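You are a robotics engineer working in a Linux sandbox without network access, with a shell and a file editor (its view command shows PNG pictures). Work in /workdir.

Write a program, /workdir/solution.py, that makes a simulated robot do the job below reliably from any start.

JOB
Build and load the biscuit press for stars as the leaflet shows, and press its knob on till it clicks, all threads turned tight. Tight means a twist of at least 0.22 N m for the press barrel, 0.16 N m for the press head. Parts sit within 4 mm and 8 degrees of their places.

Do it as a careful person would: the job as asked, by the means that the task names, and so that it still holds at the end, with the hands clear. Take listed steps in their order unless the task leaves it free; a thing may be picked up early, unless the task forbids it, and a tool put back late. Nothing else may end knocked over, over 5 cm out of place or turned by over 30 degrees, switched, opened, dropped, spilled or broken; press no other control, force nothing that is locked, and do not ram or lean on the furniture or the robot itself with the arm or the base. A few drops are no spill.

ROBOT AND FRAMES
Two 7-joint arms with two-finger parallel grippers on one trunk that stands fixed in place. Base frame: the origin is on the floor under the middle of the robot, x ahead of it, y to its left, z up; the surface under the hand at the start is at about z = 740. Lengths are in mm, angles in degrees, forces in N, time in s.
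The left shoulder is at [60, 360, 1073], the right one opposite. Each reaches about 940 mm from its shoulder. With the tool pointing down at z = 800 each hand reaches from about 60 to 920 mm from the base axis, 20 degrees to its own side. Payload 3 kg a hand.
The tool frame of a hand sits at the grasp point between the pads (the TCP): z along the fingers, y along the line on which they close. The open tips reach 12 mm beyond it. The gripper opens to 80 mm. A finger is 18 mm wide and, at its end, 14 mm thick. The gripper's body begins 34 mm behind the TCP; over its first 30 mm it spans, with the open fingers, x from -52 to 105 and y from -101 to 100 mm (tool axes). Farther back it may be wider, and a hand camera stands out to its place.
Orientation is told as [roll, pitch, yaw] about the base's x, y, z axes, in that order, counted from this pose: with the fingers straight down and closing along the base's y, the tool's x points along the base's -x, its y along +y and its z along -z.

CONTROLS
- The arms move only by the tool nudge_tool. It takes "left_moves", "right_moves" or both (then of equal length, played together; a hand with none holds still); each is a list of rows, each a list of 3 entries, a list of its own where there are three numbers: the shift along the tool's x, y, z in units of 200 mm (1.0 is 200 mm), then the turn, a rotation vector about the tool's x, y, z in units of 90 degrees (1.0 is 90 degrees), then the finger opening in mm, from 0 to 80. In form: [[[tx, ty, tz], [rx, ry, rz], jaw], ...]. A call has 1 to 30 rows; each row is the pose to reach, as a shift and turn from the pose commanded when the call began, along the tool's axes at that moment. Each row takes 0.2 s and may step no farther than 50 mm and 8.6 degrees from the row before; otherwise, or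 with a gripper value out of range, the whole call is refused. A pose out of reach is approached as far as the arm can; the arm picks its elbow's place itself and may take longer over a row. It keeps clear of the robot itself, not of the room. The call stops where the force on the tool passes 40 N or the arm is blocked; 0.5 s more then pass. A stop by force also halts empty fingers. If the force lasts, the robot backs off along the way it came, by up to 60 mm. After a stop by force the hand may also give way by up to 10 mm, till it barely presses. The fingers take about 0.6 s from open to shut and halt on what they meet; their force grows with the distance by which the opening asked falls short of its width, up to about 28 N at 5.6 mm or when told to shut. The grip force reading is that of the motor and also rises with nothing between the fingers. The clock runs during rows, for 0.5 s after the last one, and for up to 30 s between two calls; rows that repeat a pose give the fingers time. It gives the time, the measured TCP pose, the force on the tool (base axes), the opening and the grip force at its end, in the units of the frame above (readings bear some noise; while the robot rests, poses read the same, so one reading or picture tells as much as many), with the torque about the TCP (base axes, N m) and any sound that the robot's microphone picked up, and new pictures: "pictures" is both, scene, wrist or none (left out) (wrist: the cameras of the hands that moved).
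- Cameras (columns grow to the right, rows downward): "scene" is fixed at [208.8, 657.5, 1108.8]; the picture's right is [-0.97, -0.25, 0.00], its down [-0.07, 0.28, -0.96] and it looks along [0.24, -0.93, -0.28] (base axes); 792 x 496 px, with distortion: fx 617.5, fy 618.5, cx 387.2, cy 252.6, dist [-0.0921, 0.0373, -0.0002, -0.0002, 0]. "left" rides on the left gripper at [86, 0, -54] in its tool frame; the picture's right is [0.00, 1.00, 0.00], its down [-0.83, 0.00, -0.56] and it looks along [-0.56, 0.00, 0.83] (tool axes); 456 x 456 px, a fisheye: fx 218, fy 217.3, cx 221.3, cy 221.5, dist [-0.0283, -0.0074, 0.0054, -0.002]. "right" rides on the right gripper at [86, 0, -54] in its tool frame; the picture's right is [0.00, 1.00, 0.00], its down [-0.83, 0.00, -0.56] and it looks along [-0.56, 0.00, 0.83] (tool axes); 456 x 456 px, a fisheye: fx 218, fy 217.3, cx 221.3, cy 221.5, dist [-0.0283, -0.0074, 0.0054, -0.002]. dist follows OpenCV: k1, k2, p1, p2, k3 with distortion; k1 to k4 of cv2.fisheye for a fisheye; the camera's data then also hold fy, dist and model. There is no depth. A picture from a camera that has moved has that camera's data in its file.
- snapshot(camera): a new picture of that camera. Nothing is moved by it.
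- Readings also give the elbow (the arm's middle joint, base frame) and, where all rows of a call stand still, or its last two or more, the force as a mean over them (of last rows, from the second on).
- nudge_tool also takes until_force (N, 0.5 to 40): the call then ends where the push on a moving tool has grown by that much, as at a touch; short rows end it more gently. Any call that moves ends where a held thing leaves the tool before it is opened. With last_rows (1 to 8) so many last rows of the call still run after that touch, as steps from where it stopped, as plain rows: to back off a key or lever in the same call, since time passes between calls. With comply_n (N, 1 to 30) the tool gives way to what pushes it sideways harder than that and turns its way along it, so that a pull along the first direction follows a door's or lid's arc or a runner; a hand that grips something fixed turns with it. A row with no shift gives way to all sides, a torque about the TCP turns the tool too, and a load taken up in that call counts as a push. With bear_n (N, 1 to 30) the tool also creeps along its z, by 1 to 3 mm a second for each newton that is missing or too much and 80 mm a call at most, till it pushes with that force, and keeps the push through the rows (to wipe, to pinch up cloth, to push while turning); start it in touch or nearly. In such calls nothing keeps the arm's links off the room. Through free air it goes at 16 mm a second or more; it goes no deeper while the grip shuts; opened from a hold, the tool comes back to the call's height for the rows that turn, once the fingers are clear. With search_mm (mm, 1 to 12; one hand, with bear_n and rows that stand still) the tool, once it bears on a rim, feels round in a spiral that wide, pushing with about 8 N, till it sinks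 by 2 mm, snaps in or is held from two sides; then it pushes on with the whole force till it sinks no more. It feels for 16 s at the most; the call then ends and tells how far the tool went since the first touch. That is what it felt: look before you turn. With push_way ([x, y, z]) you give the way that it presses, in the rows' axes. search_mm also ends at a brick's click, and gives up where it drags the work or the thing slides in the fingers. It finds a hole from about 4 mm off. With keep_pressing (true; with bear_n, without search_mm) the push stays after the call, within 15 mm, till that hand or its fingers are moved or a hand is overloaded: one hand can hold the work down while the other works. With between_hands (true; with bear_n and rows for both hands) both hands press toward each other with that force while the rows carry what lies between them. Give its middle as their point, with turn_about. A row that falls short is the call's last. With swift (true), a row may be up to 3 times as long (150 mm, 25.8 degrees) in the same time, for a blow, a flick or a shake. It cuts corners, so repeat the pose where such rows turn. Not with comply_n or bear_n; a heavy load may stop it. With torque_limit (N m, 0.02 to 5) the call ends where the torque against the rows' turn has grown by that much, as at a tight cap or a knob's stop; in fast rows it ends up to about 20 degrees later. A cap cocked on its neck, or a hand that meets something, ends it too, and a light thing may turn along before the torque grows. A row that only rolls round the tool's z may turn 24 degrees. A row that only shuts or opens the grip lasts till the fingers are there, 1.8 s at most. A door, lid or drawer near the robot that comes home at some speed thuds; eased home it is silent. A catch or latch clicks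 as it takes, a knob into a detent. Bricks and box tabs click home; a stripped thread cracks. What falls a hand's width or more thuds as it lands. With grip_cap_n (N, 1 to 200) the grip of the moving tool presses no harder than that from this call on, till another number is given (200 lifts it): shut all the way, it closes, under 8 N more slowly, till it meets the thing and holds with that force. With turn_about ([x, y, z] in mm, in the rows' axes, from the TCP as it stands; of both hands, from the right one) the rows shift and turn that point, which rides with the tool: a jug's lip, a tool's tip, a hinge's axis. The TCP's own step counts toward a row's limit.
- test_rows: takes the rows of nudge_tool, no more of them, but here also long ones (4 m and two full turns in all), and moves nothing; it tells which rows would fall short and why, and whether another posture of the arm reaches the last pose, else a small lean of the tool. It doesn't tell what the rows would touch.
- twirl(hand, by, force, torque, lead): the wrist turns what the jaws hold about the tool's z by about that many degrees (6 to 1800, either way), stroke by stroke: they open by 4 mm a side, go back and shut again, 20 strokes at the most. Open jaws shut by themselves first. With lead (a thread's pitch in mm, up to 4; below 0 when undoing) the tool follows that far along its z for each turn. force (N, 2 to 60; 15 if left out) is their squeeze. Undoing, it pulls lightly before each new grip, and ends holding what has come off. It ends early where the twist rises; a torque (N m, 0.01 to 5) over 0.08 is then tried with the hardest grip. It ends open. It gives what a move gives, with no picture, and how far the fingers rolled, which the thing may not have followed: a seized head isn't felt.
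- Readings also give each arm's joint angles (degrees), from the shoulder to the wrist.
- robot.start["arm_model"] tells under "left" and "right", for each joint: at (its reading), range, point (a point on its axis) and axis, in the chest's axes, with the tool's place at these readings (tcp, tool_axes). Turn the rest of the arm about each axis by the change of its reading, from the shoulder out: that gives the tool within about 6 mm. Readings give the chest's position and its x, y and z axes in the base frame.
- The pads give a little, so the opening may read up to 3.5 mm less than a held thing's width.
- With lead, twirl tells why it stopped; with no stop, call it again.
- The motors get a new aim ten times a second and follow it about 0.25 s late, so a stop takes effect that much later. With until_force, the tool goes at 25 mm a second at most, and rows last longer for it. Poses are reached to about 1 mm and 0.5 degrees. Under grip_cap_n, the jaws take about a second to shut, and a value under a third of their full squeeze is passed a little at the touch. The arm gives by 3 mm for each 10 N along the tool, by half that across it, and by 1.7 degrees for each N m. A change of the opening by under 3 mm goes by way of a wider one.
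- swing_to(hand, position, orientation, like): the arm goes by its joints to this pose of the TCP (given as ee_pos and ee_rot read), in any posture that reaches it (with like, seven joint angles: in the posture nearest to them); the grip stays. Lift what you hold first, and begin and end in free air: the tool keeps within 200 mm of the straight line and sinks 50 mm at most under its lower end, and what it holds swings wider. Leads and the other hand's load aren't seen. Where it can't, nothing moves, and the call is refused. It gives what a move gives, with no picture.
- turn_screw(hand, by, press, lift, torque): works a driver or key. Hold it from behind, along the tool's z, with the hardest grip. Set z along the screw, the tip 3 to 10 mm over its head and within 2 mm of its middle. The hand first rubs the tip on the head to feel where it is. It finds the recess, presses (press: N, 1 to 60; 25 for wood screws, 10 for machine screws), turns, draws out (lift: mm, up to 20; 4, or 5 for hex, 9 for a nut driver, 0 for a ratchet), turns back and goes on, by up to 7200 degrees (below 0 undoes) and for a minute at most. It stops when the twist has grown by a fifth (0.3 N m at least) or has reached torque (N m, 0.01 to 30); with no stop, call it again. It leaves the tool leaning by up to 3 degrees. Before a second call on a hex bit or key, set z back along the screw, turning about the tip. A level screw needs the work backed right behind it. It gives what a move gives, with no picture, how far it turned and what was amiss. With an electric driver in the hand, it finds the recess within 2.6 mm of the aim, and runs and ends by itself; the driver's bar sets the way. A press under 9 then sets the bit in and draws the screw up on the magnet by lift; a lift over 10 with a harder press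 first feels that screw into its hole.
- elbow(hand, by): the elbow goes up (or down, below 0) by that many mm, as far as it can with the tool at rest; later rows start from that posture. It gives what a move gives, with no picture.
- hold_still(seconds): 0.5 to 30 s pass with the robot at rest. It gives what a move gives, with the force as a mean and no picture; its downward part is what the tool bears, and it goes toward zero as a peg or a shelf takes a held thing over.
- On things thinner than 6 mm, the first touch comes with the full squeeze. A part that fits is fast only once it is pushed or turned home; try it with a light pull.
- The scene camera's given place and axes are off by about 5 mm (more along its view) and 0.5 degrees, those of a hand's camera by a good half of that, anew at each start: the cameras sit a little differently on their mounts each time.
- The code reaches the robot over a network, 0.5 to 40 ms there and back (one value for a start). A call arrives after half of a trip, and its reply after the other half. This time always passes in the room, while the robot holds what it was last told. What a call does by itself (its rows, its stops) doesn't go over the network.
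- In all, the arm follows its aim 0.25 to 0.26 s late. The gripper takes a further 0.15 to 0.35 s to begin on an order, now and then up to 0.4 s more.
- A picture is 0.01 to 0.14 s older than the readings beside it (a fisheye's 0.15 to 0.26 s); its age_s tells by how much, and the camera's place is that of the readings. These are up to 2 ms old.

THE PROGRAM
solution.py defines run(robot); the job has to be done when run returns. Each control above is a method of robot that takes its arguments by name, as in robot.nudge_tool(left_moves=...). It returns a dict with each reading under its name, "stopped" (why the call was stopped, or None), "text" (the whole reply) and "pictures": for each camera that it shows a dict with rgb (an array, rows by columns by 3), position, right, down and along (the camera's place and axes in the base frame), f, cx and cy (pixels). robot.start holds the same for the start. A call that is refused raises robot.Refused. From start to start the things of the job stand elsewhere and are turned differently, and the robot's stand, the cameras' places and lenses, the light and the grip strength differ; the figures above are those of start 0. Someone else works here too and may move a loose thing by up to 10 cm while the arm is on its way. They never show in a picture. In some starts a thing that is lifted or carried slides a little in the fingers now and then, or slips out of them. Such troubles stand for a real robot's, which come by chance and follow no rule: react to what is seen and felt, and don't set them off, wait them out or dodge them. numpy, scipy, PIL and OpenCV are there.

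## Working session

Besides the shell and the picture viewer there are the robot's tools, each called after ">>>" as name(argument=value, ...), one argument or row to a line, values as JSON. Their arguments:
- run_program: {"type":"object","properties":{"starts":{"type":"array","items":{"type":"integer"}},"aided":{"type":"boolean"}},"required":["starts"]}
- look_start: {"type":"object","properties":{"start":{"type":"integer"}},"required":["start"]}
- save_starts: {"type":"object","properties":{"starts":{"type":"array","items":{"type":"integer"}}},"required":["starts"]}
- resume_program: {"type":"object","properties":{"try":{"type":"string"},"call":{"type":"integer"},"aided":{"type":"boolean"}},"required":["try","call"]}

Start 0 reads:
time: 0.0
left_ee_pos: [570.2, 39.7, 1044.9]
left_ee_rot: [0.0, 0.0, 0.0]
left_contact_force: [-0.4, -0.2, 0.0]
left_moment: [-0.03, -0.03, 0.01]
left_width: 80.2
left_grasp_force: 0.1
left_joint angles: [27.1, 10.7, 5.3, 108.7, -1.1, 60.6, 32.9]
left_elbow: [181.6, 291.1, 1366.6]
right_ee_pos: [482.9, -342.3, 991.0]
right_ee_rot: [0.0, 0.0, 0.0]
right_contact_force: [0.4, 0.0, 0.2]
right_moment: [0.02, 0.01, 0.06]
right_width: 79.9
right_grasp_force: 0.0
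right_joint angles: [1.2, -15.0, 1.2, 148.0, 0.4, 47.0, 2.0]
right_elbow: [58.4, -356.7, 1398.6]
chest position: [0.1, 0.0, 1073.1]
chest axes: [[1.0, 0.0004, 0.0], [-0.0004, 1.0, 0.0], [0.0, 0.0, 1.0]]
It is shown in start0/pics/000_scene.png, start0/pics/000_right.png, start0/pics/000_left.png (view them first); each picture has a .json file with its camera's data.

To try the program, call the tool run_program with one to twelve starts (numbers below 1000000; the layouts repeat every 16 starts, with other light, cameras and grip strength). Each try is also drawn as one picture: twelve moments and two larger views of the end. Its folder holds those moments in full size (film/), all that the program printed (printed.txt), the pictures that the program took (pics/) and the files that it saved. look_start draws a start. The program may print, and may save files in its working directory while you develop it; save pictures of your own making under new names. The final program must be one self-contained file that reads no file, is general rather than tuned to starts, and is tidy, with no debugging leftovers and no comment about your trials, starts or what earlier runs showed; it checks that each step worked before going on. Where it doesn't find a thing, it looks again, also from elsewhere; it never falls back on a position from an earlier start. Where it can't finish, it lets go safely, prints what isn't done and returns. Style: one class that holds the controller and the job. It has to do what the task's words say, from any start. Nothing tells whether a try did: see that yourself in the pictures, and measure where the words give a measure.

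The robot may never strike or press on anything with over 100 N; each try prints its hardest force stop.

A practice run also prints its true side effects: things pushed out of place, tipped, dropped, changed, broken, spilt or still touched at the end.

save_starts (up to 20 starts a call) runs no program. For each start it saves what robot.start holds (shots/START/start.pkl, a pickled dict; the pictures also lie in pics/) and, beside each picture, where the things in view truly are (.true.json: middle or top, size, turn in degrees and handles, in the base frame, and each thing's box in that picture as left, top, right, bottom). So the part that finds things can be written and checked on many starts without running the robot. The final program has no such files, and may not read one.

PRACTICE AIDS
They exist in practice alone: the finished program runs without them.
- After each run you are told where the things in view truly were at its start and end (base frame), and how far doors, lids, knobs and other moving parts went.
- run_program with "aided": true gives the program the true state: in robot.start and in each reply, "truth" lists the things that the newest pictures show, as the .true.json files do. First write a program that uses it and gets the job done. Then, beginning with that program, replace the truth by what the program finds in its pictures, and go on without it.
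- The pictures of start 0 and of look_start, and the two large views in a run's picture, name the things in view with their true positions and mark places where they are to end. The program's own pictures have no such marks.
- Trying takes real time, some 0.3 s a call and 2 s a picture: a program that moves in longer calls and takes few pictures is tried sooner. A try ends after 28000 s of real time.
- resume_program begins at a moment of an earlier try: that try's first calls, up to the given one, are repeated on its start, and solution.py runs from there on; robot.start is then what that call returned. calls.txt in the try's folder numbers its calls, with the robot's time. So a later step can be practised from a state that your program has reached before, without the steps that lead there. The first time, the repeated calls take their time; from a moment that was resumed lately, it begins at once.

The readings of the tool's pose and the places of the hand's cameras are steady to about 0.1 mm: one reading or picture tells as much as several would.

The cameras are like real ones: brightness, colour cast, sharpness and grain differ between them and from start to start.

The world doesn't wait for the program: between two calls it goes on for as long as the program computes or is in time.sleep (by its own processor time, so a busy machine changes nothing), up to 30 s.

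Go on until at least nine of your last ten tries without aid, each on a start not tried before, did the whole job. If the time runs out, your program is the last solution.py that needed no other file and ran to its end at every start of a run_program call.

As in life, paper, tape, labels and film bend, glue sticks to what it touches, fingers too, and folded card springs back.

```bash
cd /workdir; ls -laR . | head -50; cat start0/pics/*.json; nproc; free -g; python3 -c "import sys, numpy, scipy, cv2, PIL; print(sys.version, numpy.__version__, scipy.__version__, cv2.__version__, PIL.__version__)"; pip list 2>/dev/null
```

```text
.:
total 16
drwxr-xr-x  4 agent agent 4096 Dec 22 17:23 .
drwxr-xr-x 22 root  root  4096 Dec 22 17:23 ..
drwxr-xr-x  2 agent agent 4096 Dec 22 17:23 pics
drwxr-xr-x  3 agent agent 4096 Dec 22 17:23 start0

./pics:
total 8
drwxr-xr-x 2 agent agent 4096 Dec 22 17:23 .
drwxr-xr-x 4 agent agent 4096 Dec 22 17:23 ..

./start0:
total 12
drwxr-xr-x 3 agent agent 4096 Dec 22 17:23 .
drwxr-xr-x 4 agent agent 4096 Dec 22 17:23 ..
drwxr-xr-x 2 agent agent 4096 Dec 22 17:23 pics

./start0/pics:
total 928
drwxr-xr-x 2 agent agent   4096 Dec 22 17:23 .
drwxr-xr-x 3 agent agent   4096 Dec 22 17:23 ..
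-rw-r--r-- 1 agent agent    268 Jan  1  1970 000_left.json
-rw-r--r-- 1 agent agent 241966 Jan  1  1970 000_left.png
-rw-r--r-- 1 agent agent    272 Jan  1  1970 000_right.json
-rw-r--r-- 1 agent agent 233434 Jan  1  1970 000_right.png
-rw-r--r-- 1 agent agent    277 Jan  1  1970 000_scene.json
-rw-r--r-- 1 agent agent 449804 Jan  1  1970 000_scene.png
{"position": [483.2, 39.1, 1098.9], "right": [-0.0023, 1.0, 0.0001], "down": [0.8267, 0.0019, 0.5626], "along": [0.5626, 0.0014, -0.8267], "f": 218.0, "cx": 221.3, "cy": 221.5, "fy": 217.3, "dist": [-0.0283, -0.0074, 0.0054, -0.002], "model": "fisheye", "age_s": 0.17}{"position": [396.4, -341.4, 1045.5], "right": [-0.0025, 1.0, -0.0002], "down": [0.8265, 0.0022, 0.5629], "along": [0.5629, 0.0012, -0.8265], "f": 218.0, "cx": 221.3, "cy": 221.5, "fy": 217.3, "dist": [-0.0283, -0.0074, 0.0054, -0.002], "model": "fisheye", "age_s": 0.203}{"position": [208.8, 657.5, 1108.8], "right": [-0.9673, -0.2536, 0.0], "down": [-0.0721, 0.2752, -0.9587], "along": [0.2431, -0.9274, -0.2845], "f": 617.5, "cx": 387.2, "cy": 252.6, "fy": 618.5, "dist": [-0.0921, 0.0373, -0.0002, -0.0002, 0], "model": "radial", "age_s": 0.051}2
               total        used        free      shared  buff/cache   available
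Mem:               3           0           3           0           0           3
Swap:              0           0           0
3.13.15 (main, Aug  5 2026, 12:25:43) [GCC 15.3.0] 2.3.5 1.16.1 4.12.0 12.3.0
```

View /workdir/start0/pics/000_scene.png

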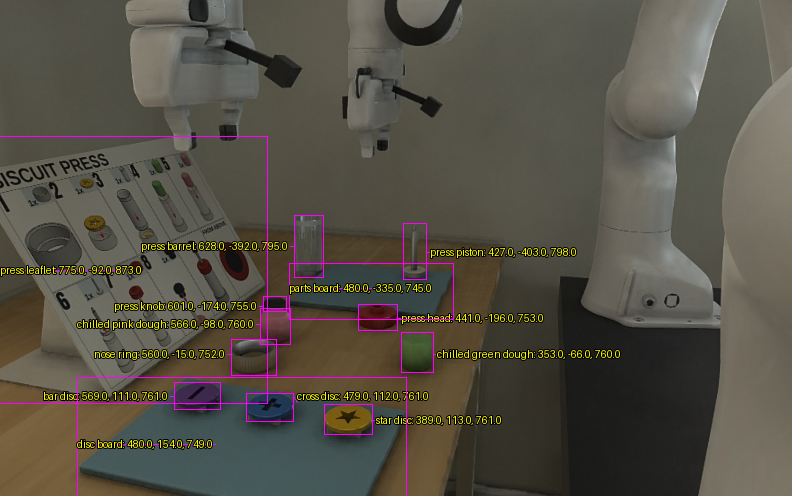

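View /workdir/start0/pics/000_right.png

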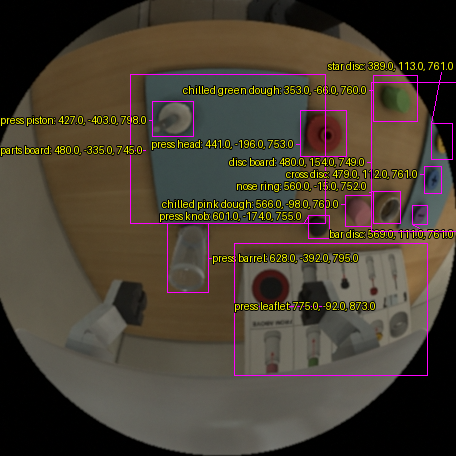

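View /workdir/start0/pics/000_left.png

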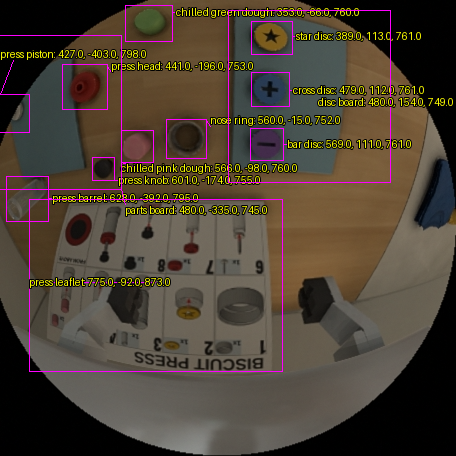

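>>> save_starts(
  starts=[0,1,2,3,4,5,6,7,8,9,10,11,12,13,14,15],
)

```text
shots/0: start.pkl, pics/000_scene.true.json, pics/000_right.true.json, pics/000_left.true.json
shots/1: start.pkl, pics/000_scene.true.json, pics/000_right.true.json, pics/000_left.true.json
shots/2: start.pkl, pics/000_scene.true.json, pics/000_right.true.json, pics/000_left.true.json
shots/3: start.pkl, pics/000_scene.true.json, pics/000_right.true.json, pics/000_left.true.json
shots/4: start.pkl, pics/000_scene.true.json, pics/000_right.true.json, pics/000_left.true.json
shots/5: start.pkl, pics/000_scene.true.json, pics/000_right.true.json, pics/000_left.true.json
shots/6: start.pkl, pics/000_scene.true.json, pics/000_right.true.json, pics/000_left.true.json
shots/7: start.pkl, pics/000_scene.true.json, pics/000_right.true.json, pics/000_left.true.json
shots/8: start.pkl, pics/000_scene.true.json, pics/000_right.true.json, pics/000_left.true.json
shots/9: start.pkl, pics/000_scene.true.json, pics/000_right.true.json, pics/000_left.true.json
shots/10: start.pkl, pics/000_scene.true.json, pics/000_right.true.json, pics/000_left.true.json
shots/11: start.pkl, pics/000_scene.true.json, pics/000_right.true.json, pics/000_left.true.json
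shots/12: start.pkl, pics/000_scene.true.json, pics/000_right.true.json, pics/000_left.true.json
shots/13: start.pkl, pics/000_scene.true.json, pics/000_right.true.json, pics/000_left.true.json
shots/14: start.pkl, pics/000_scene.true.json, pics/000_right.true.json, pics/000_left.true.json
shots/15: start.pkl, pics/000_scene.true.json, pics/000_right.true.json, pics/000_left.true.json
```

```bash
cd /workdir; ls -R shots/0; cat shots/0/pics/000_scene.true.json; echo; python3 -c "
import pickle
s=pickle.load(open('shots/0/start.pkl','rb'))
for k,v in s.items():
    if k=='pictures':
        for c,p in v.items(): print(c,{a:(b if a!='rgb' else b.shape) for a,b in p.items()})
    else: print(k,v)
"
```

```text
shots/0:
pics
start.pkl

shots/0/pics:
000_left.json
000_left.png
000_left.true.json
000_right.json
000_right.png
000_right.true.json
000_scene.json
000_scene.png
000_scene.true.json
{"time_s": 0.0, "things": [{"name": "nose ring", "centre": [560.0, -15.0, 752.0], "size": [58.0, 58.0, 24.0], "yaw": -135.0, "tilt": 0, "foot_top_z": [740.0, 764.0], "box": [231, 339, 276, 375]}, {"name": "star disc", "centre": [389.0, 113.0, 761.0], "size": [49.0, 49.0, 6.0], "yaw": 89.0, "tilt": 0, "foot_top_z": [758.0, 764.0], "box": [324, 404, 372, 434]}, {"name": "chilled green dough", "centre": [353.0, -66.0, 760.0], "size": [41.0, 41.0, 40.0], "yaw": -157.0, "tilt": 0, "foot_top_z": [740.0, 780.0], "box": [401, 332, 433, 372]}, {"name": "chilled pink dough", "centre": [566.0, -98.0, 760.0], "size": [41.0, 41.0, 40.0], "yaw": 84.0, "tilt": 0, "foot_top_z": [740.0, 780.0], "box": [260, 308, 290, 344]}, {"name": "press piston", "centre": [427.0, -403.0, 798.0], "size": [42.0, 42.0, 97.0], "yaw": -54.0, "tilt": 0, "foot_top_z": [750.0, 847.0], "box": [403, 223, 426, 279]}, {"name": "press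 barrel", "centre": [628.0, -392.0, 795.0], "size": [50.0, 50.0, 110.0], "yaw": -143.0, "tilt": 0, "foot_top_z": [740.0, 850.0], "box": [294, 215, 323, 277]}, {"name": "press head", "centre": [441.0, -196.0, 753.0], "size": [58.0, 58.0, 26.0], "yaw": -172.0, "tilt": 0, "foot_top_z": [740.0, 766.0], "box": [358, 304, 397, 330]}, {"name": "press knob", "centre": [601.0, -174.0, 755.0], "size": [36.0, 36.0, 30.0], "yaw": -96.0, "tilt": 0, "foot_top_z": [740.0, 770.0], "box": [263, 296, 286, 311]}, {"name": "parts board", "centre": [480.0, -335.0, 745.0], "size": [220.0, 240.0, 10.0], "yaw": -90.0, "tilt": 0, "foot_top_z": [740.0, 750.0], "box": [289, 263, 453, 319]}, {"name": "bar disc", "centre": [569.0, 111.0, 761.0], "size": [49.0, 49.0, 6.0], "yaw": 89.0, "tilt": 0, "foot_top_z": [758.0, 764.0], "box": [174, 382, 220, 409]}, {"name": "cross disc", "centre": [479.0, 112.0, 761.0], "size": [49.0, 49.0, 6.0], "yaw": 89.0, "tilt": 0, "foot_top_z": [758.0, 764.0], "box": [246, 393, 293, 421]}, {"name": "press leaflet", "centre": [775.0, -92.0, 873.0], "size": [420.0, 193.0, 265.0], "yaw": -91.0, "tilt": 0, "foot_top_z": [740.0, 1005.0], "box": [-22, 136, 267, 403]}, {"name": "disc board", "centre": [480.0, 154.0, 749.0], "size": [190.0, 280.0, 18.0], "yaw": -91.0, "tilt": 0, "foot_top_z": [740.0, 758.0], "box": [77, 377, 406, 516]}]}
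stopped None
text time: 0.0
left_ee_pos: [570.2, 39.7, 1044.9]
left_ee_rot: [0.0, 0.0, 0.0]
left_contact_force: [-0.4, -0.2, 0.0]
left_moment: [-0.03, -0.03, 0.01]
left_width: 80.2
left_grasp_force: 0.1
left_joint angles: [27.1, 10.7, 5.3, 108.7, -1.1, 60.6, 32.9]
left_elbow: [181.6, 291.1, 1366.6]
right_ee_pos: [482.9, -342.3, 991.0]
right_ee_rot: [0.0, 0.0, 0.0]
right_contact_force: [0.4, 0.0, 0.2]
right_moment: [0.02, 0.01, 0.06]
right_width: 79.9
right_grasp_force: 0.0
right_joint angles: [1.2, -15.0, 1.2, 148.0, 0.4, 47.0, 2.0]
right_elbow: [58.4, -356.7, 1398.6]
chest position: [0.1, 0.0, 1073.1]
chest axes: [[1.0, 0.0004, 0.0], [-0.0004, 1.0, 0.0], [0.0, 0.0, 1.0]]
time 0.0
left_ee_pos [570.2, 39.7, 1044.9]
left_ee_rot [0.0, 0.0, 0.0]
left_contact_force [-0.4, -0.2, 0.0]
left_moment [-0.03, -0.03, 0.01]
left_width 80.2
left_grasp_force 0.1
left_joint angles [27.1, 10.7, 5.3, 108.7, -1.1, 60.6, 32.9]
left_elbow [181.6, 291.1, 1366.6]
right_ee_pos [482.9, -342.3, 991.0]
right_ee_rot [0.0, 0.0, 0.0]
right_contact_force [0.4, 0.0, 0.2]
right_moment [0.02, 0.01, 0.06]
right_width 79.9
right_grasp_force 0.0
right_joint angles [1.2, -15.0, 1.2, 148.0, 0.4, 47.0, 2.0]
right_elbow [58.4, -356.7, 1398.6]
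chest position [0.1, 0.0, 1073.1]
chest axes [[1.0, 0.0004, 0.0], [-0.0004, 1.0, 0.0], [0.0, 0.0, 1.0]]
scene {'position': array([ 208.8,  657.5, 1108.8]), 'right': array([-0.9673, -0.2536,  0.    ]), 'down': array([-0.0721,  0.2752, -0.9587]), 'along': array([ 0.2431, -0.9274, -0.2845]), 'f': 617.5, 'cx': 387.2, 'cy': 252.6, 'fy': 618.5, 'dist': array([-0.0921,  0.0373, -0.0002, -0.0002,  0.    ]), 'model': 'radial', 'age_s': 0.051, 'rgb': (496, 792, 3)}
right {'position': array([ 396.4, -341.4, 1045.5]), 'right': array([-2.5e-03,  1.0e+00, -2.0e-04]), 'down': array([0.8265, 0.0022, 0.5629]), 'along': array([ 0.5629,  0.0012, -0.8265]), 'f': 218.0, 'cx': 221.3, 'cy': 221.5, 'fy': 217.3, 'dist': array([-0.0283, -0.0074,  0.0054, -0.002 ]), 'model': 'fisheye', 'age_s': 0.203, 'rgb': (456, 456, 3)}
left {'position': array([ 483.2,   39.1, 1098.9]), 'right': array([-2.3e-03,  1.0e+00,  1.0e-04]), 'down': array([0.8267, 0.0019, 0.5626]), 'along': array([ 0.5626,  0.0014, -0.8267]), 'f': 218.0, 'cx': 221.3, 'cy': 221.5, 'fy': 217.3, 'dist': array([-0.0283, -0.0074,  0.0054, -0.002 ]), 'model': 'fisheye', 'age_s': 0.17, 'rgb': (456, 456, 3)}
arm_model {'left': {'at': [27.15, 10.67, 5.31, 108.74, -1.13, 60.63, 32.94], 'range': [[-164.0, 164.0], [-99.0, 99.0], [-164.0, 164.0], [6.0, 174.0], [-164.0, 164.0], [-33.0, 179.0], [-209.0, 119.0]], 'point': [[60.0, 360.0, 0.0], [60.0, 360.0, 0.0], [112.1, 333.3, 310.5], [180.4, 289.7, 295.3], [496.2, 87.2, 178.9], [496.2, 87.2, 178.9], [570.1, 39.4, 71.9]], 'axis': [[0.0, 0.0, -1.0], [0.4563, 0.8898, 0.0], [-0.1648, 0.0845, -0.9827], [0.5352, 0.8445, -0.0171], [-0.7316, 0.4736, 0.4904], [0.5434, 0.8395, 0.0], [0.0, 0.0, 1.0]], 'slides': [False, False, False, False, False, False, False], 'tcp': [570.1, 39.4, -28.1], 'tool_axes': [[-1.0,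 -0.0004, 0.0], [-0.0004, 1.0, 0.0], [0.0, 0.0, -1.0]]}, 'right': {'at': [1.2, -14.99, 1.16, 147.98, 0.41, 47.01, 2.02], 'range': [[-164.0, 164.0], [-99.0, 99.0], [-164.0, 164.0], [6.0, 174.0], [-164.0, 164.0], [-33.0, 179.0], [-209.0, 119.0]], 'point': [[60.0, -360.0, 0.0], [60.0, -360.0, 0.0], [-21.7, -361.7, 305.2], [57.9, -358.4, 326.6], [394.8, -345.8, 125.1], [394.8, -345.8, 125.1], [482.7, -342.7, 18.1]], 'axis': [[0.0, 0.0, 1.0], [-0.0209, 0.9998, 0.0], [-0.2586, -0.0054, 0.966], [-0.0404, 0.9992, -0.0052], [0.731, 0.026, -0.6819], [-0.0356, 0.9994, 0.0], [0.0, 0.0, -1.0]], 'slides': [False, False, False, False, False, False, False], 'tcp': [482.7, -342.7, -81.9], 'tool_axes': [[-1.0, -0.0003, 0.0], [-0.0003, 1.0, 0.0], [0.0, 0.0, -1.0]]}}
```

```bash
cd /workdir; mkdir -p tmp; python3 -c "
from PIL import Image
for g in range(4):
    W=Image.new('RGB',(792*2,496*2))
    for i in range(4):
        W.paste(Image.open(f'shots/{g*4+i}/pics/000_scene.png'),((i%2)*792,(i//2)*496))
    W.save(f'tmp/scene{g}.png')
"
```

```text
(no output)
```

View /workdir/tmp/scene0.png

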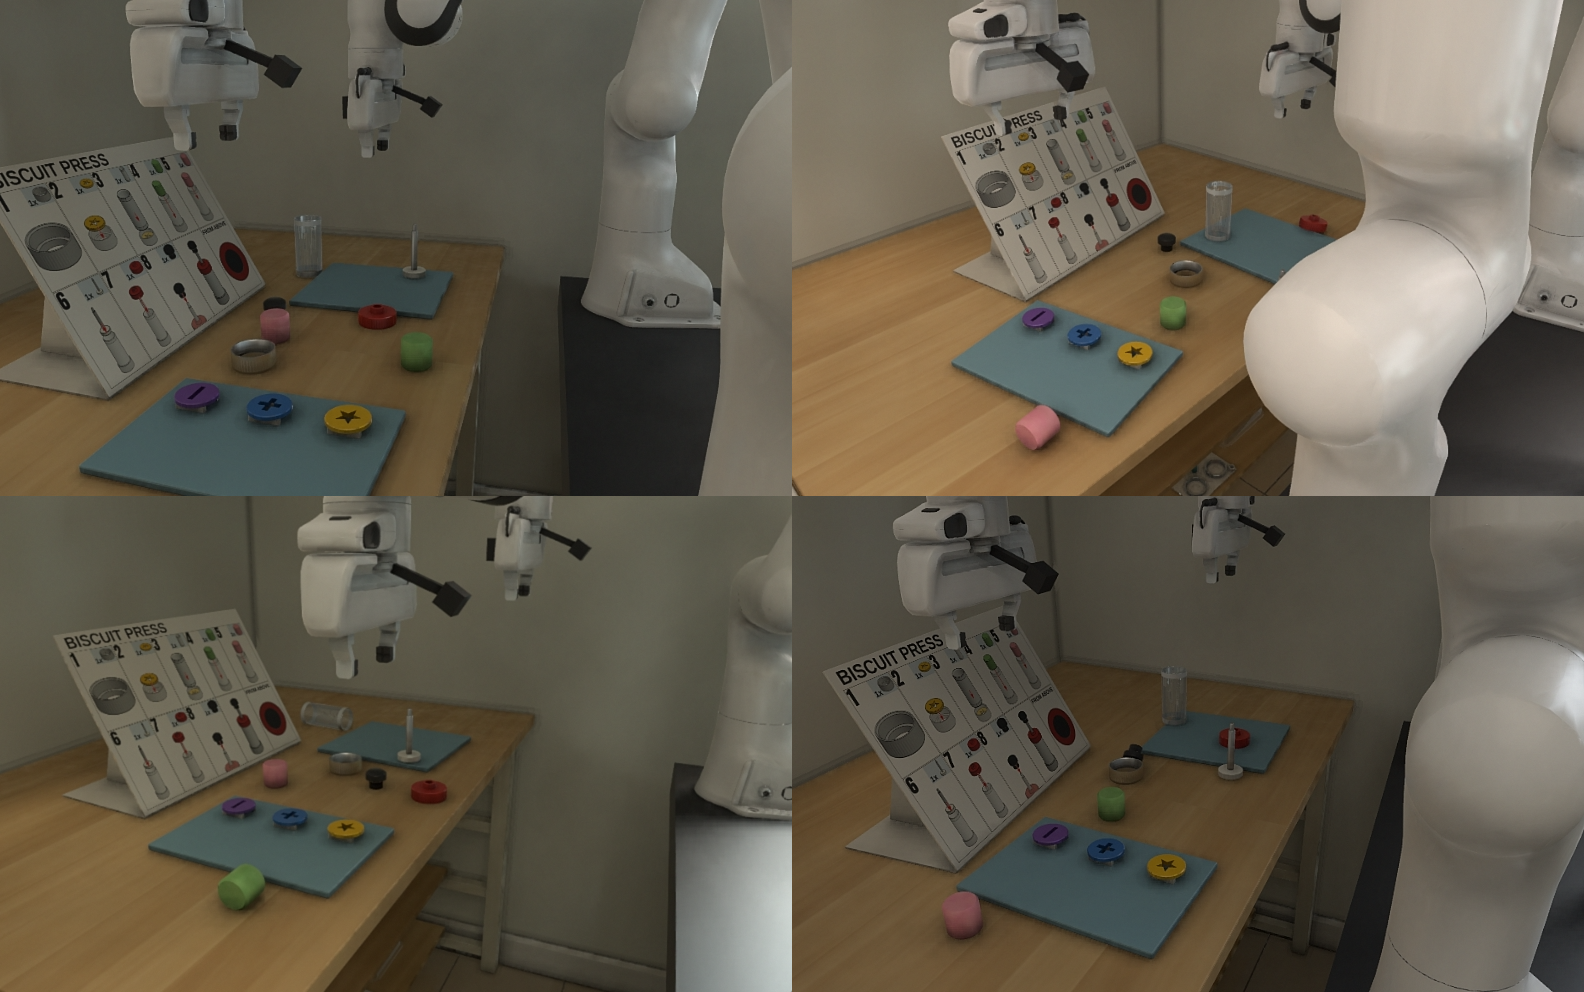

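View /workdir/tmp/scene1.png

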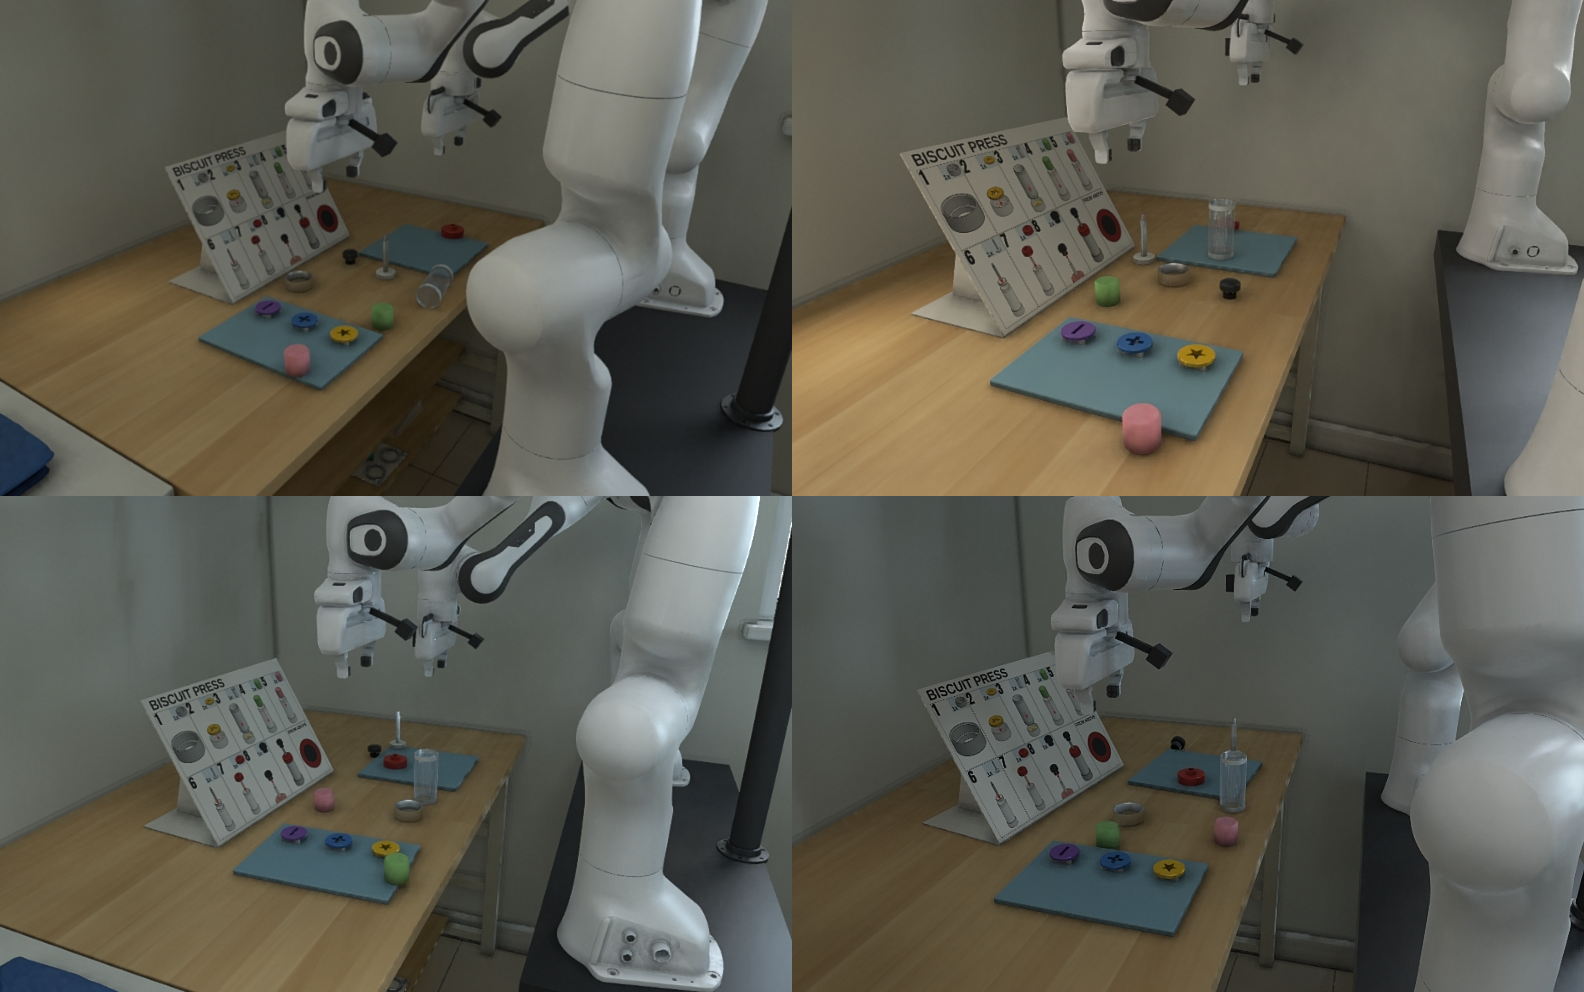

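```bash
cd /workdir; python3 -c "
import json,pickle
for s in range(16):
    T={}
    for c in ['scene','left','right']:
        for t in json.load(open(f'shots/{s}/pics/000_{c}.true.json'))['things']: T[t['name']]=t
    st=pickle.load(open(f'shots/{s}/start.pkl','rb'))
    print('---',s,st['left_ee_pos'],st['right_ee_pos'],st['chest position'],st['pictures']['scene']['position'])
    print('; '.join(f\"{n.replace('press ','').replace('chilled ','')} {[int(x) for x in t['centre']]} {int(t['yaw'])}\" for n,t in sorted(T.items())))
    if s==0: S0={n:t['size'] for n,t in T.items()}
    print('   diff sizes',{n:t['size'] for n,t in T.items() if S0.get(n)!=t['size']})
"
```

```text
--- 0 [570.2, 39.7, 1044.9] [482.9, -342.3, 991.0] [0.1, 0.0, 1073.1] [ 208.8  657.5 1108.8]
bar disc [569, 111, 761] 89; green dough [353, -66, 760] -157; pink dough [566, -98, 760] 84; cross disc [479, 112, 761] 89; disc board [480, 154, 749] -91; nose ring [560, -15, 752] -135; parts board [480, -335, 745] -90; barrel [628, -392, 795] -143; head [441, -196, 753] -172; knob [601, -174, 755] -96; leaflet [775, -92, 873] -91; piston [427, -403, 798] -54; star disc [389, 113, 761] 89
   diff sizes {}
--- 1 [614.0, 258.6, 1073.0] [547.4, -294.2, 995.7] [-0.1, 0.0, 1072.9] [ -54.4  708.2 1285.7]
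bar disc [622, 285, 761] 103; green dough [476, 133, 760] 160; pink dough [430, 427, 760] 9; cross disc [534, 265, 761] 103; disc board [525, 306, 749] -77; nose ring [551, 17, 752] 78; parts board [530, -185, 745] -90; barrel [606, -142, 805] -17; head [488, -317, 759] -143; knob [657, -46, 755] 45; leaflet [829, 64, 873] -81; piston [353, 19, 788] 32; star disc [446, 246, 761] 103
   diff sizes {}
--- 2 [510.3, 140.5, 1013.9] [445.1, -290.0, 1062.0] [-0.1, -0.0, 1073.0] [ 223.3  742.9 1137.1]
bar disc [764, 55, 761] 90; green dough [623, 240, 760] -178; pink dough [792, -84, 760] 124; cross disc [674, 56, 761] 90; disc board [675, 98, 749] -90; nose ring [717, -196, 752] -93; parts board [688, -363, 745] -94; barrel [884, -426, 765] 84; head [537, -143, 753] -41; knob [633, -146, 755] 15; piston [625, -272, 798] 116; star disc [584, 57, 761] 90
   diff sizes {}
--- 3 [627.5, 222.3, 1048.5] [497.8, -262.5, 1057.7] [-0.2, -0.1, 1073.1] [ 105.7  799.  1224.2]
bar disc [570, 204, 761] 89; green dough [536, 94, 760] 37; pink dough [564, 390, 760] 99; cross disc [480, 206, 761] 89; disc board [481, 248, 749] -91; nose ring [578, -29, 752] -163; parts board [488, -237, 745] -87; barrel [598, -275, 805] 11; head [449, -222, 763] 142; knob [587, -76, 761] -166; leaflet [767, 113, 873] -83; piston [417, -108, 788] 29; star disc [390, 208, 761] 89
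   diff sizes {}
--- 4 [513.7, 141.1, 1043.5] [490.9, -237.4, 1021.8] [0.1, 0.0, 1072.9] [ -63.   931.2 1342.9]
bar disc [670, 163, 761] 90; green dough [466, 72, 760] 13; pink dough [499, 284, 770] -116; cross disc [580, 163, 761] 90; disc board [580, 205, 749] -90; nose ring [700, 30, 752] -46; parts board [564, -280, 745] -90; barrel [436, -87, 765] 12; head [542, -386, 763] 55; knob [678, -129, 755] 37; leaflet [860, -43, 873] -90; piston [572, -113, 788] 48; star disc [490, 163, 761] 90
   diff sizes {}
--- 5 [644.8, 162.2, 1006.5] [592.9, -340.8, 1078.1] [-0.0, 0.0, 1073.3] [ 277.1  854.1 1141.8]
bar disc [670, 263, 761] 90; green dough [697, 127, 760] -55; pink dough [493, 423, 760] -14; cross disc [580, 263, 761] 90; disc board [580, 305, 749] -90; nose ring [628, 6, 752] 22; parts board [580, -185, 745] -90; barrel [581, -123, 805] -85; head [625, -304, 761] 173; knob [515, 31, 755] -174; leaflet [871, 82, 873] -91; piston [720, -63, 788] -122; star disc [490, 263, 761] 90
   diff sizes {}
--- 6 [524.2, 199.2, 1072.5] [500.5, -192.3, 993.5] [-0.0, -0.1, 1073.1] [  89.2 1154.6 1291.1]
bar disc [625, 266, 761] 93; green dough [397, 329, 770] -16; pink dough [642, 110, 760] -53; cross disc [535, 261, 761] 93; disc board [533, 303, 749] -87; nose ring [465, 79, 752] -71; parts board [530, -185, 745] -90; barrel [459, -9, 795] 99; head [585, -157, 763] -42; knob [666, -220, 755] 159; leaflet [825, 122, 873] -94; piston [627, -285, 798] 3; star disc [445, 256, 761] 93
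   diff sizes {}
--- 7 [564.7, 32.6, 1021.2] [438.1, -488.2, 1085.4] [-0.0, -0.1, 1073.0] [ 195.4  858.  1259.4]
bar disc [633, 60, 761] 90; green dough [588, -15, 760] -137; pink dough [396, -89, 760] 141; cross disc [543, 60, 761] 90; disc board [543, 102, 749] -90; nose ring [590, -121, 752] -134; parts board [526, -378, 745] -96; barrel [415, -230, 795] 51; head [523, -316, 763] -65; knob [615, -516, 756] -21; leaflet [830, -183, 873] -99; piston [467, -479, 798] -116; star disc [453, 60, 761] 90
   diff sizes {}
--- 8 [569.4, 135.0, 1077.6] [485.1, -278.3, 1060.4] [-0.0, 0.1, 1073.1] [ 589.7  691.1 1129.5]
bar disc [720, 113, 761] 90; green dough [717, 12, 760] -4; pink dough [604, 208, 770] 131; cross disc [630, 113, 761] 90; disc board [630, 155, 749] -90; nose ring [623, 4, 752] -109; parts board [625, -339, 745] -91; barrel [674, -121, 795] 166; head [529, -466, 759] 144; knob [748, -190, 755] -48; piston [483, -35, 788] 127; star disc [540, 113, 761] 90
   diff sizes {}
--- 9 [528.7, 281.6, 1079.4] [603.3, -157.9, 1008.0] [-0.1, 0.1, 1072.9] [  77.4  799.6 1164.7]
bar disc [620, 213, 761] 90; green dough [355, 239, 760] 174; pink dough [670, 94, 760] 7; cross disc [530, 213, 761] 90; disc board [530, 255, 749] -90; nose ring [416, 9, 752] -3; parts board [524, -236, 745] -88; barrel [544, -56, 765] 180; head [597, -48, 753] 170; knob [459, 113, 755] -1; leaflet [830, -44, 873] -91; piston [578, 110, 788] -70; star disc [440, 213, 761] 90
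   diff sizes {}
--- 10 [559.4, 108.2, 988.6] [462.0, -357.9, 1013.9] [-0.1, 0.2, 1073.1] [ 216.3  754.3 1131.3]
bar disc [673, 109, 761] 93; green dough [479, 217, 770] -161; pink dough [665, 285, 760] 128; cross disc [583, 104, 761] 93; disc board [581, 146, 749] -87; nose ring [704, -101, 752] 98; parts board [560, -340, 745] -95; barrel [620, -108, 795] -105; head [529, -446, 763] 17; knob [555, -244, 765] -152; leaflet [869, -69, 873] -88; piston [424, -197, 788] -142; star disc [493, 98, 761] 93
   diff sizes {}
--- 11 [552.1, 147.0, 989.2] [519.3, -228.7, 1087.4] [-0.3, 0.0, 1073.1] [ 185.6  637.7 1216.6]
bar disc [720, 163, 761] 90; green dough [768, 69, 760] -109; pink dough [470, 178, 765] 64; cross disc [630, 163, 761] 90; disc board [630, 205, 749] -90; nose ring [625, 45, 752] 113; parts board [630, -285, 745] -90; barrel [779, -353, 795] -135; head [697, -226, 763] -166; knob [476, -363, 755] -24; leaflet [913, 31, 873] -90; piston [510, -152, 788] 175; star disc [540, 163, 761] 90
   diff sizes {}
--- 12 [619.7, 317.6, 991.0] [679.1, -166.1, 1069.1] [0.0, -0.0, 1072.9] [   6.9  825.5 1212.3]
bar disc [620, 263, 761] 90; green dough [637, 449, 760] -177; pink dough [669, 162, 760] -136; cross disc [530, 263, 761] 90; disc board [530, 305, 749] -90; nose ring [620, -3, 752] 46; parts board [509, -183, 745] -91; barrel [491, -98, 805] -179; head [462, 23, 753] -55; knob [545, 169, 755] 78; leaflet [819, 55, 873] -89; piston [429, -175, 798] 105; star disc [440, 263, 761] 90
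   diff sizes {}
--- 13 [638.0, 206.2, 987.0] [555.2, -275.0, 982.0] [-0.1, -0.0, 1072.9] [ 229.6  768.  1065.9]
bar disc [579, 169, 761] 94; green dough [360, 239, 770] 112; pink dough [608, 235, 770] 165; cross disc [489, 163, 761] 94; disc board [487, 205, 749] -86; nose ring [552, -5, 752] -52; parts board [480, -285, 745] -90; barrel [391, -225, 805] 62; head [460, -342, 763] -81; knob [312, -243, 755] -26; leaflet [773, -16, 873] -86; piston [495, -180, 798] -59; star disc [400, 158, 761] 94
   diff sizes {}
--- 14 [563.3, 119.1, 991.3] [546.5, -378.3, 1034.5] [-0.0, 0.1, 1073.0] [ 222.2  735.6 1100. ]
bar disc [620, 163, 761] 90; green dough [485, 55, 760] -115; pink dough [406, 71, 760] -77; cross disc [530, 163, 761] 90; disc board [530, 205, 749] -90; nose ring [349, -73, 752] 111; parts board [492, -275, 745] -97; barrel [641, -49, 795] 32; head [332, -293, 753] -70; knob [698, -291, 755] -127; leaflet [817, -6, 873] -91; piston [485, -58, 788] -66; star disc [440, 163, 761] 90
   diff sizes {}
--- 15 [535.1, 5.2, 1024.6] [483.9, -344.5, 1079.8] [-0.1, -0.0, 1073.0] [ 135.7  637.5 1147.4]
bar disc [620, 113, 761] 90; green dough [674, 15, 760] -115; pink dough [361, 131, 760] -34; cross disc [530, 113, 761] 90; disc board [530, 155, 749] -90; nose ring [425, -95, 752] 83; parts board [527, -336, 745] -93; barrel [589, -477, 795] 60; head [550, -360, 763] 97; knob [642, -100, 755] 142; leaflet [819, -45, 873] -90; piston [354, -226, 788] 131; star disc [440, 113, 761] 90
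   diff sizes {}
```

```bash
cd /workdir; python3 -c "
import json,pickle
for s in range(16):
    T={}
    for c in ['scene','left','right']:
        for t in json.load(open(f'shots/{s}/pics/000_{c}.true.json'))['things']: T[t['name']]=t
    print(s, len(T),[(n,t['tilt'],t['foot_top_z'],{k:v for k,v in t.items() if k not in ('name','centre','size','yaw','tilt','foot_top_z','box')}) for n,t in T.items() if t['tilt']!=0 or len(t)>7])
"
```

```text
0 13 []
1 13 [('chilled pink dough', 90, [736.0, 784.0], {}), ('press head', 12, [738.0, 780.0], {})]
2 12 [('chilled green dough', 90, [732.0, 789.0], {}), ('press barrel', 90, [740.0, 790.0], {})]
3 13 [('press knob', 126, [735.0, 787.0], {})]
4 13 [('press barrel', 90, [730.0, 799.0], {})]
5 13 [('press head', 17, [739.0, 783.0], {})]
6 13 []
7 13 [('press knob', 70, [728.0, 785.0], {})]
8 12 [('chilled green dough', 90, [736.0, 784.0], {}), ('press head', 13, [737.0, 781.0], {})]
9 13 [('press barrel', 90, [735.0, 794.0], {})]
10 13 []
11 13 [('chilled pink dough', 18, [737.0, 792.0], {})]
12 13 [('chilled green dough', 90, [732.0, 789.0], {})]
13 13 []
14 13 []
15 13 []
```

View /workdir/tmp/scene2.png

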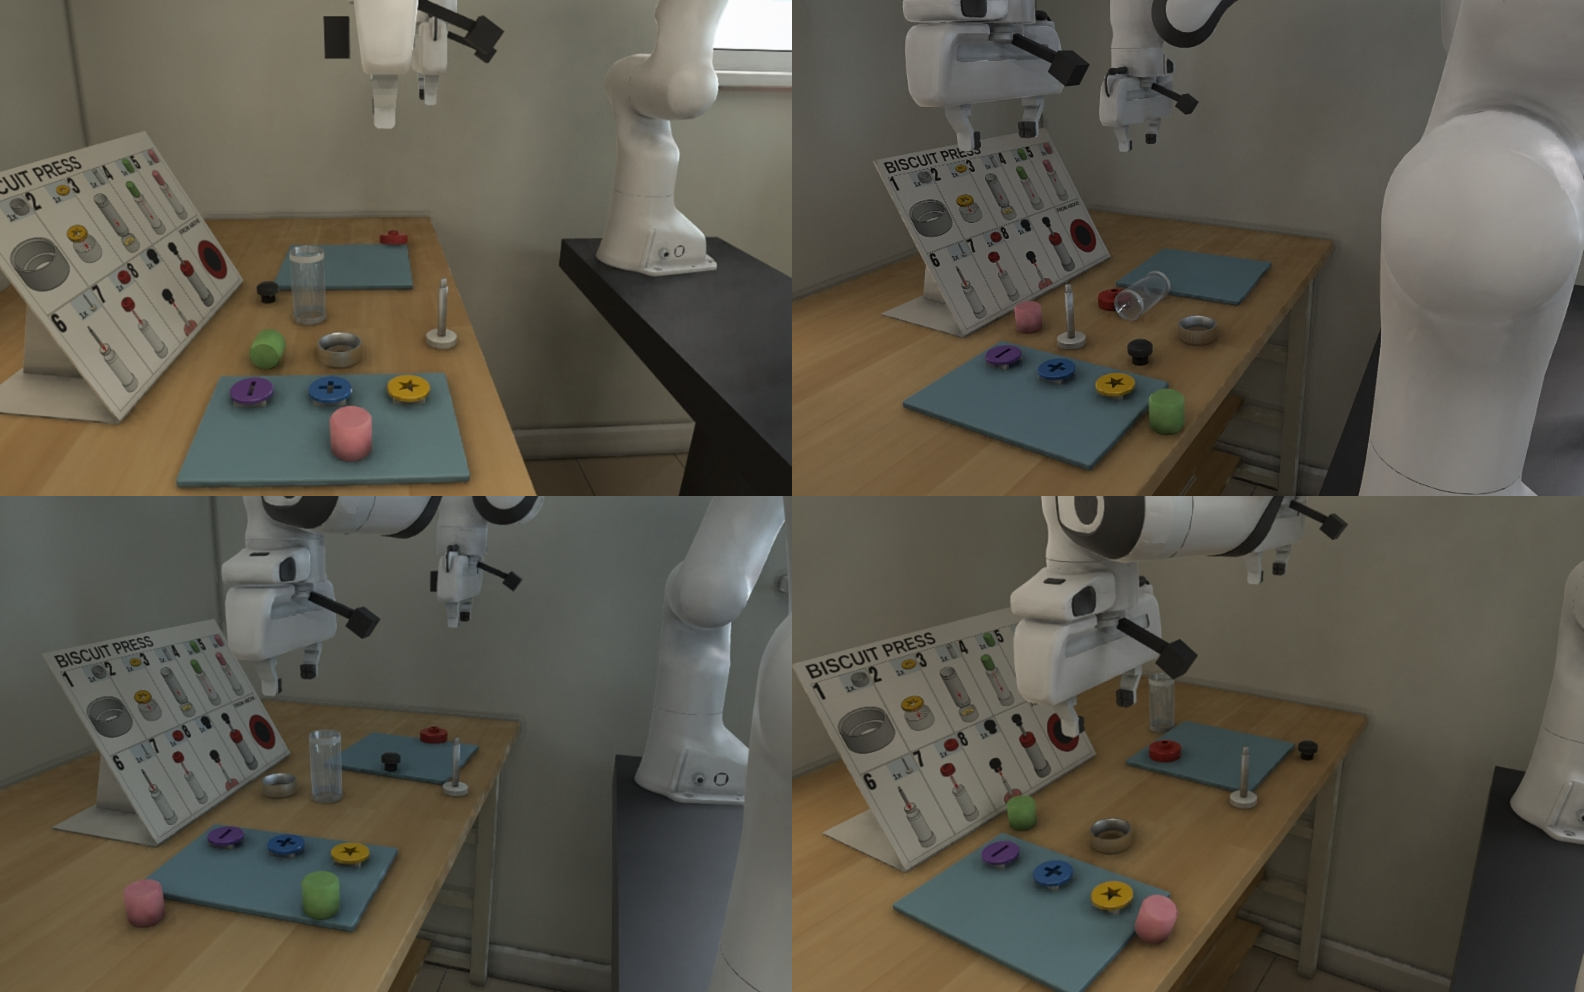

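View /workdir/tmp/scene3.png

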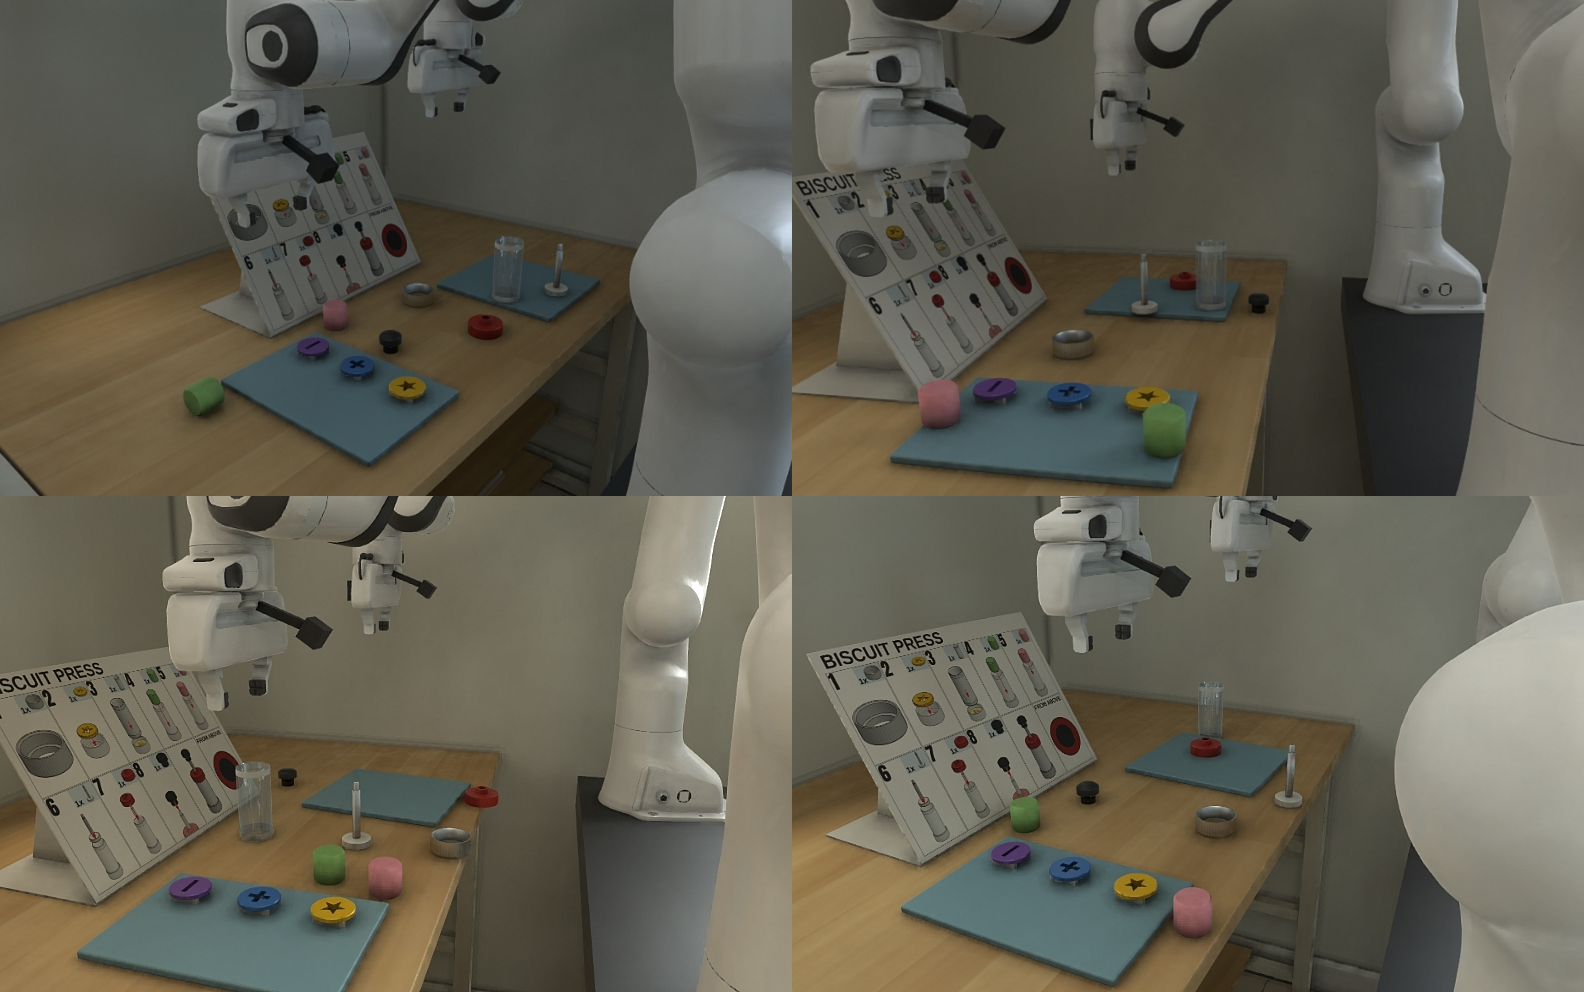

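```bash
cd /workdir; cat > solution.py <<'EOF'
import numpy as np, json
from scipy.spatial.transform import Rotation as Rot
R0=np.diag([-1.,1,-1])
def ori(r=0,p=0,y=0): return Rot.from_euler('xyz',[r,p,y],degrees=True).as_matrix()@R0
class B:
    def __init__(s,robot):
        s.r=robot; s.last=robot.start; s.jaw={'left':80,'right':80}
    def pose(s,h): return np.array(s.last[h+'_ee_pos'],float), ori(*s.last[h+'_ee_rot'])
    def move(s,h,p=None,R=None,jaw=None,step=40,pic='none',**kw):
        p0,Ra=s.pose(h)
        p=p0 if p is None else np.array(p,float); R=Ra if R is None else R
        if jaw is not None: s.jaw[h]=jaw
        d=Ra.T@(p-p0); w=Rot.from_matrix(Ra.T@R).as_rotvec(degrees=True)
        n=max(1,int(np.ceil(max(np.linalg.norm(d)/step,np.linalg.norm(w)/8))))
        rows=[[list(d*(i+1)/n/200),list(w*(i+1)/n/90),s.jaw[h]] for i in range(n)]
        s.last=s.r.nudge_tool(**{h+'_moves':rows},pictures=pic,**kw)
        print(s.last['time'],h,'->',np.round(p,1),s.last[h+'_ee_pos'],s.last[h+'_ee_rot'],s.last['stopped'],s.last[h+'_contact_force'])
        return s.last
def run(robot):
    b=B(robot)
    print(robot.start.get('truth'))
    # leaflet at start 0
    b.move('left',[500,250,1045])
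    for z,x in ((915,735),(825,672)):
        for y in (-240,-160,-80,0,70):
            b.move('right',[x-20,y,z+10],ori(0,-15,0)) if y==-240 else None
            b.move('right',[x-20,y,z+10],ori(0,-15,0))
            robot.snapshot(camera='right')
        b.move('right',[600,-240,z+30],ori(0,-15,0))
    print(b.last['text'])
    b.move('right',[560,-240,950],ori(0,0,0))
    T={'barrel':[628,-392,850],'piston':[427,-403,847],'head':[441,-196,766],'knob':[601,-174,770],'ring':[560,-15,764],'star':[389,113,764]}
    for n,p in T.items():
        p=np.array(p,float)
        b.move('right',[p[0],p[1],930])
        b.move('right',p+[20,0,40])
        robot.snapshot(camera='right')
        b.move('right',[p[0],p[1],930])
        if n=='ring': b.move('left',[500,420,1045])
EOF
```

```text
(no output)
```

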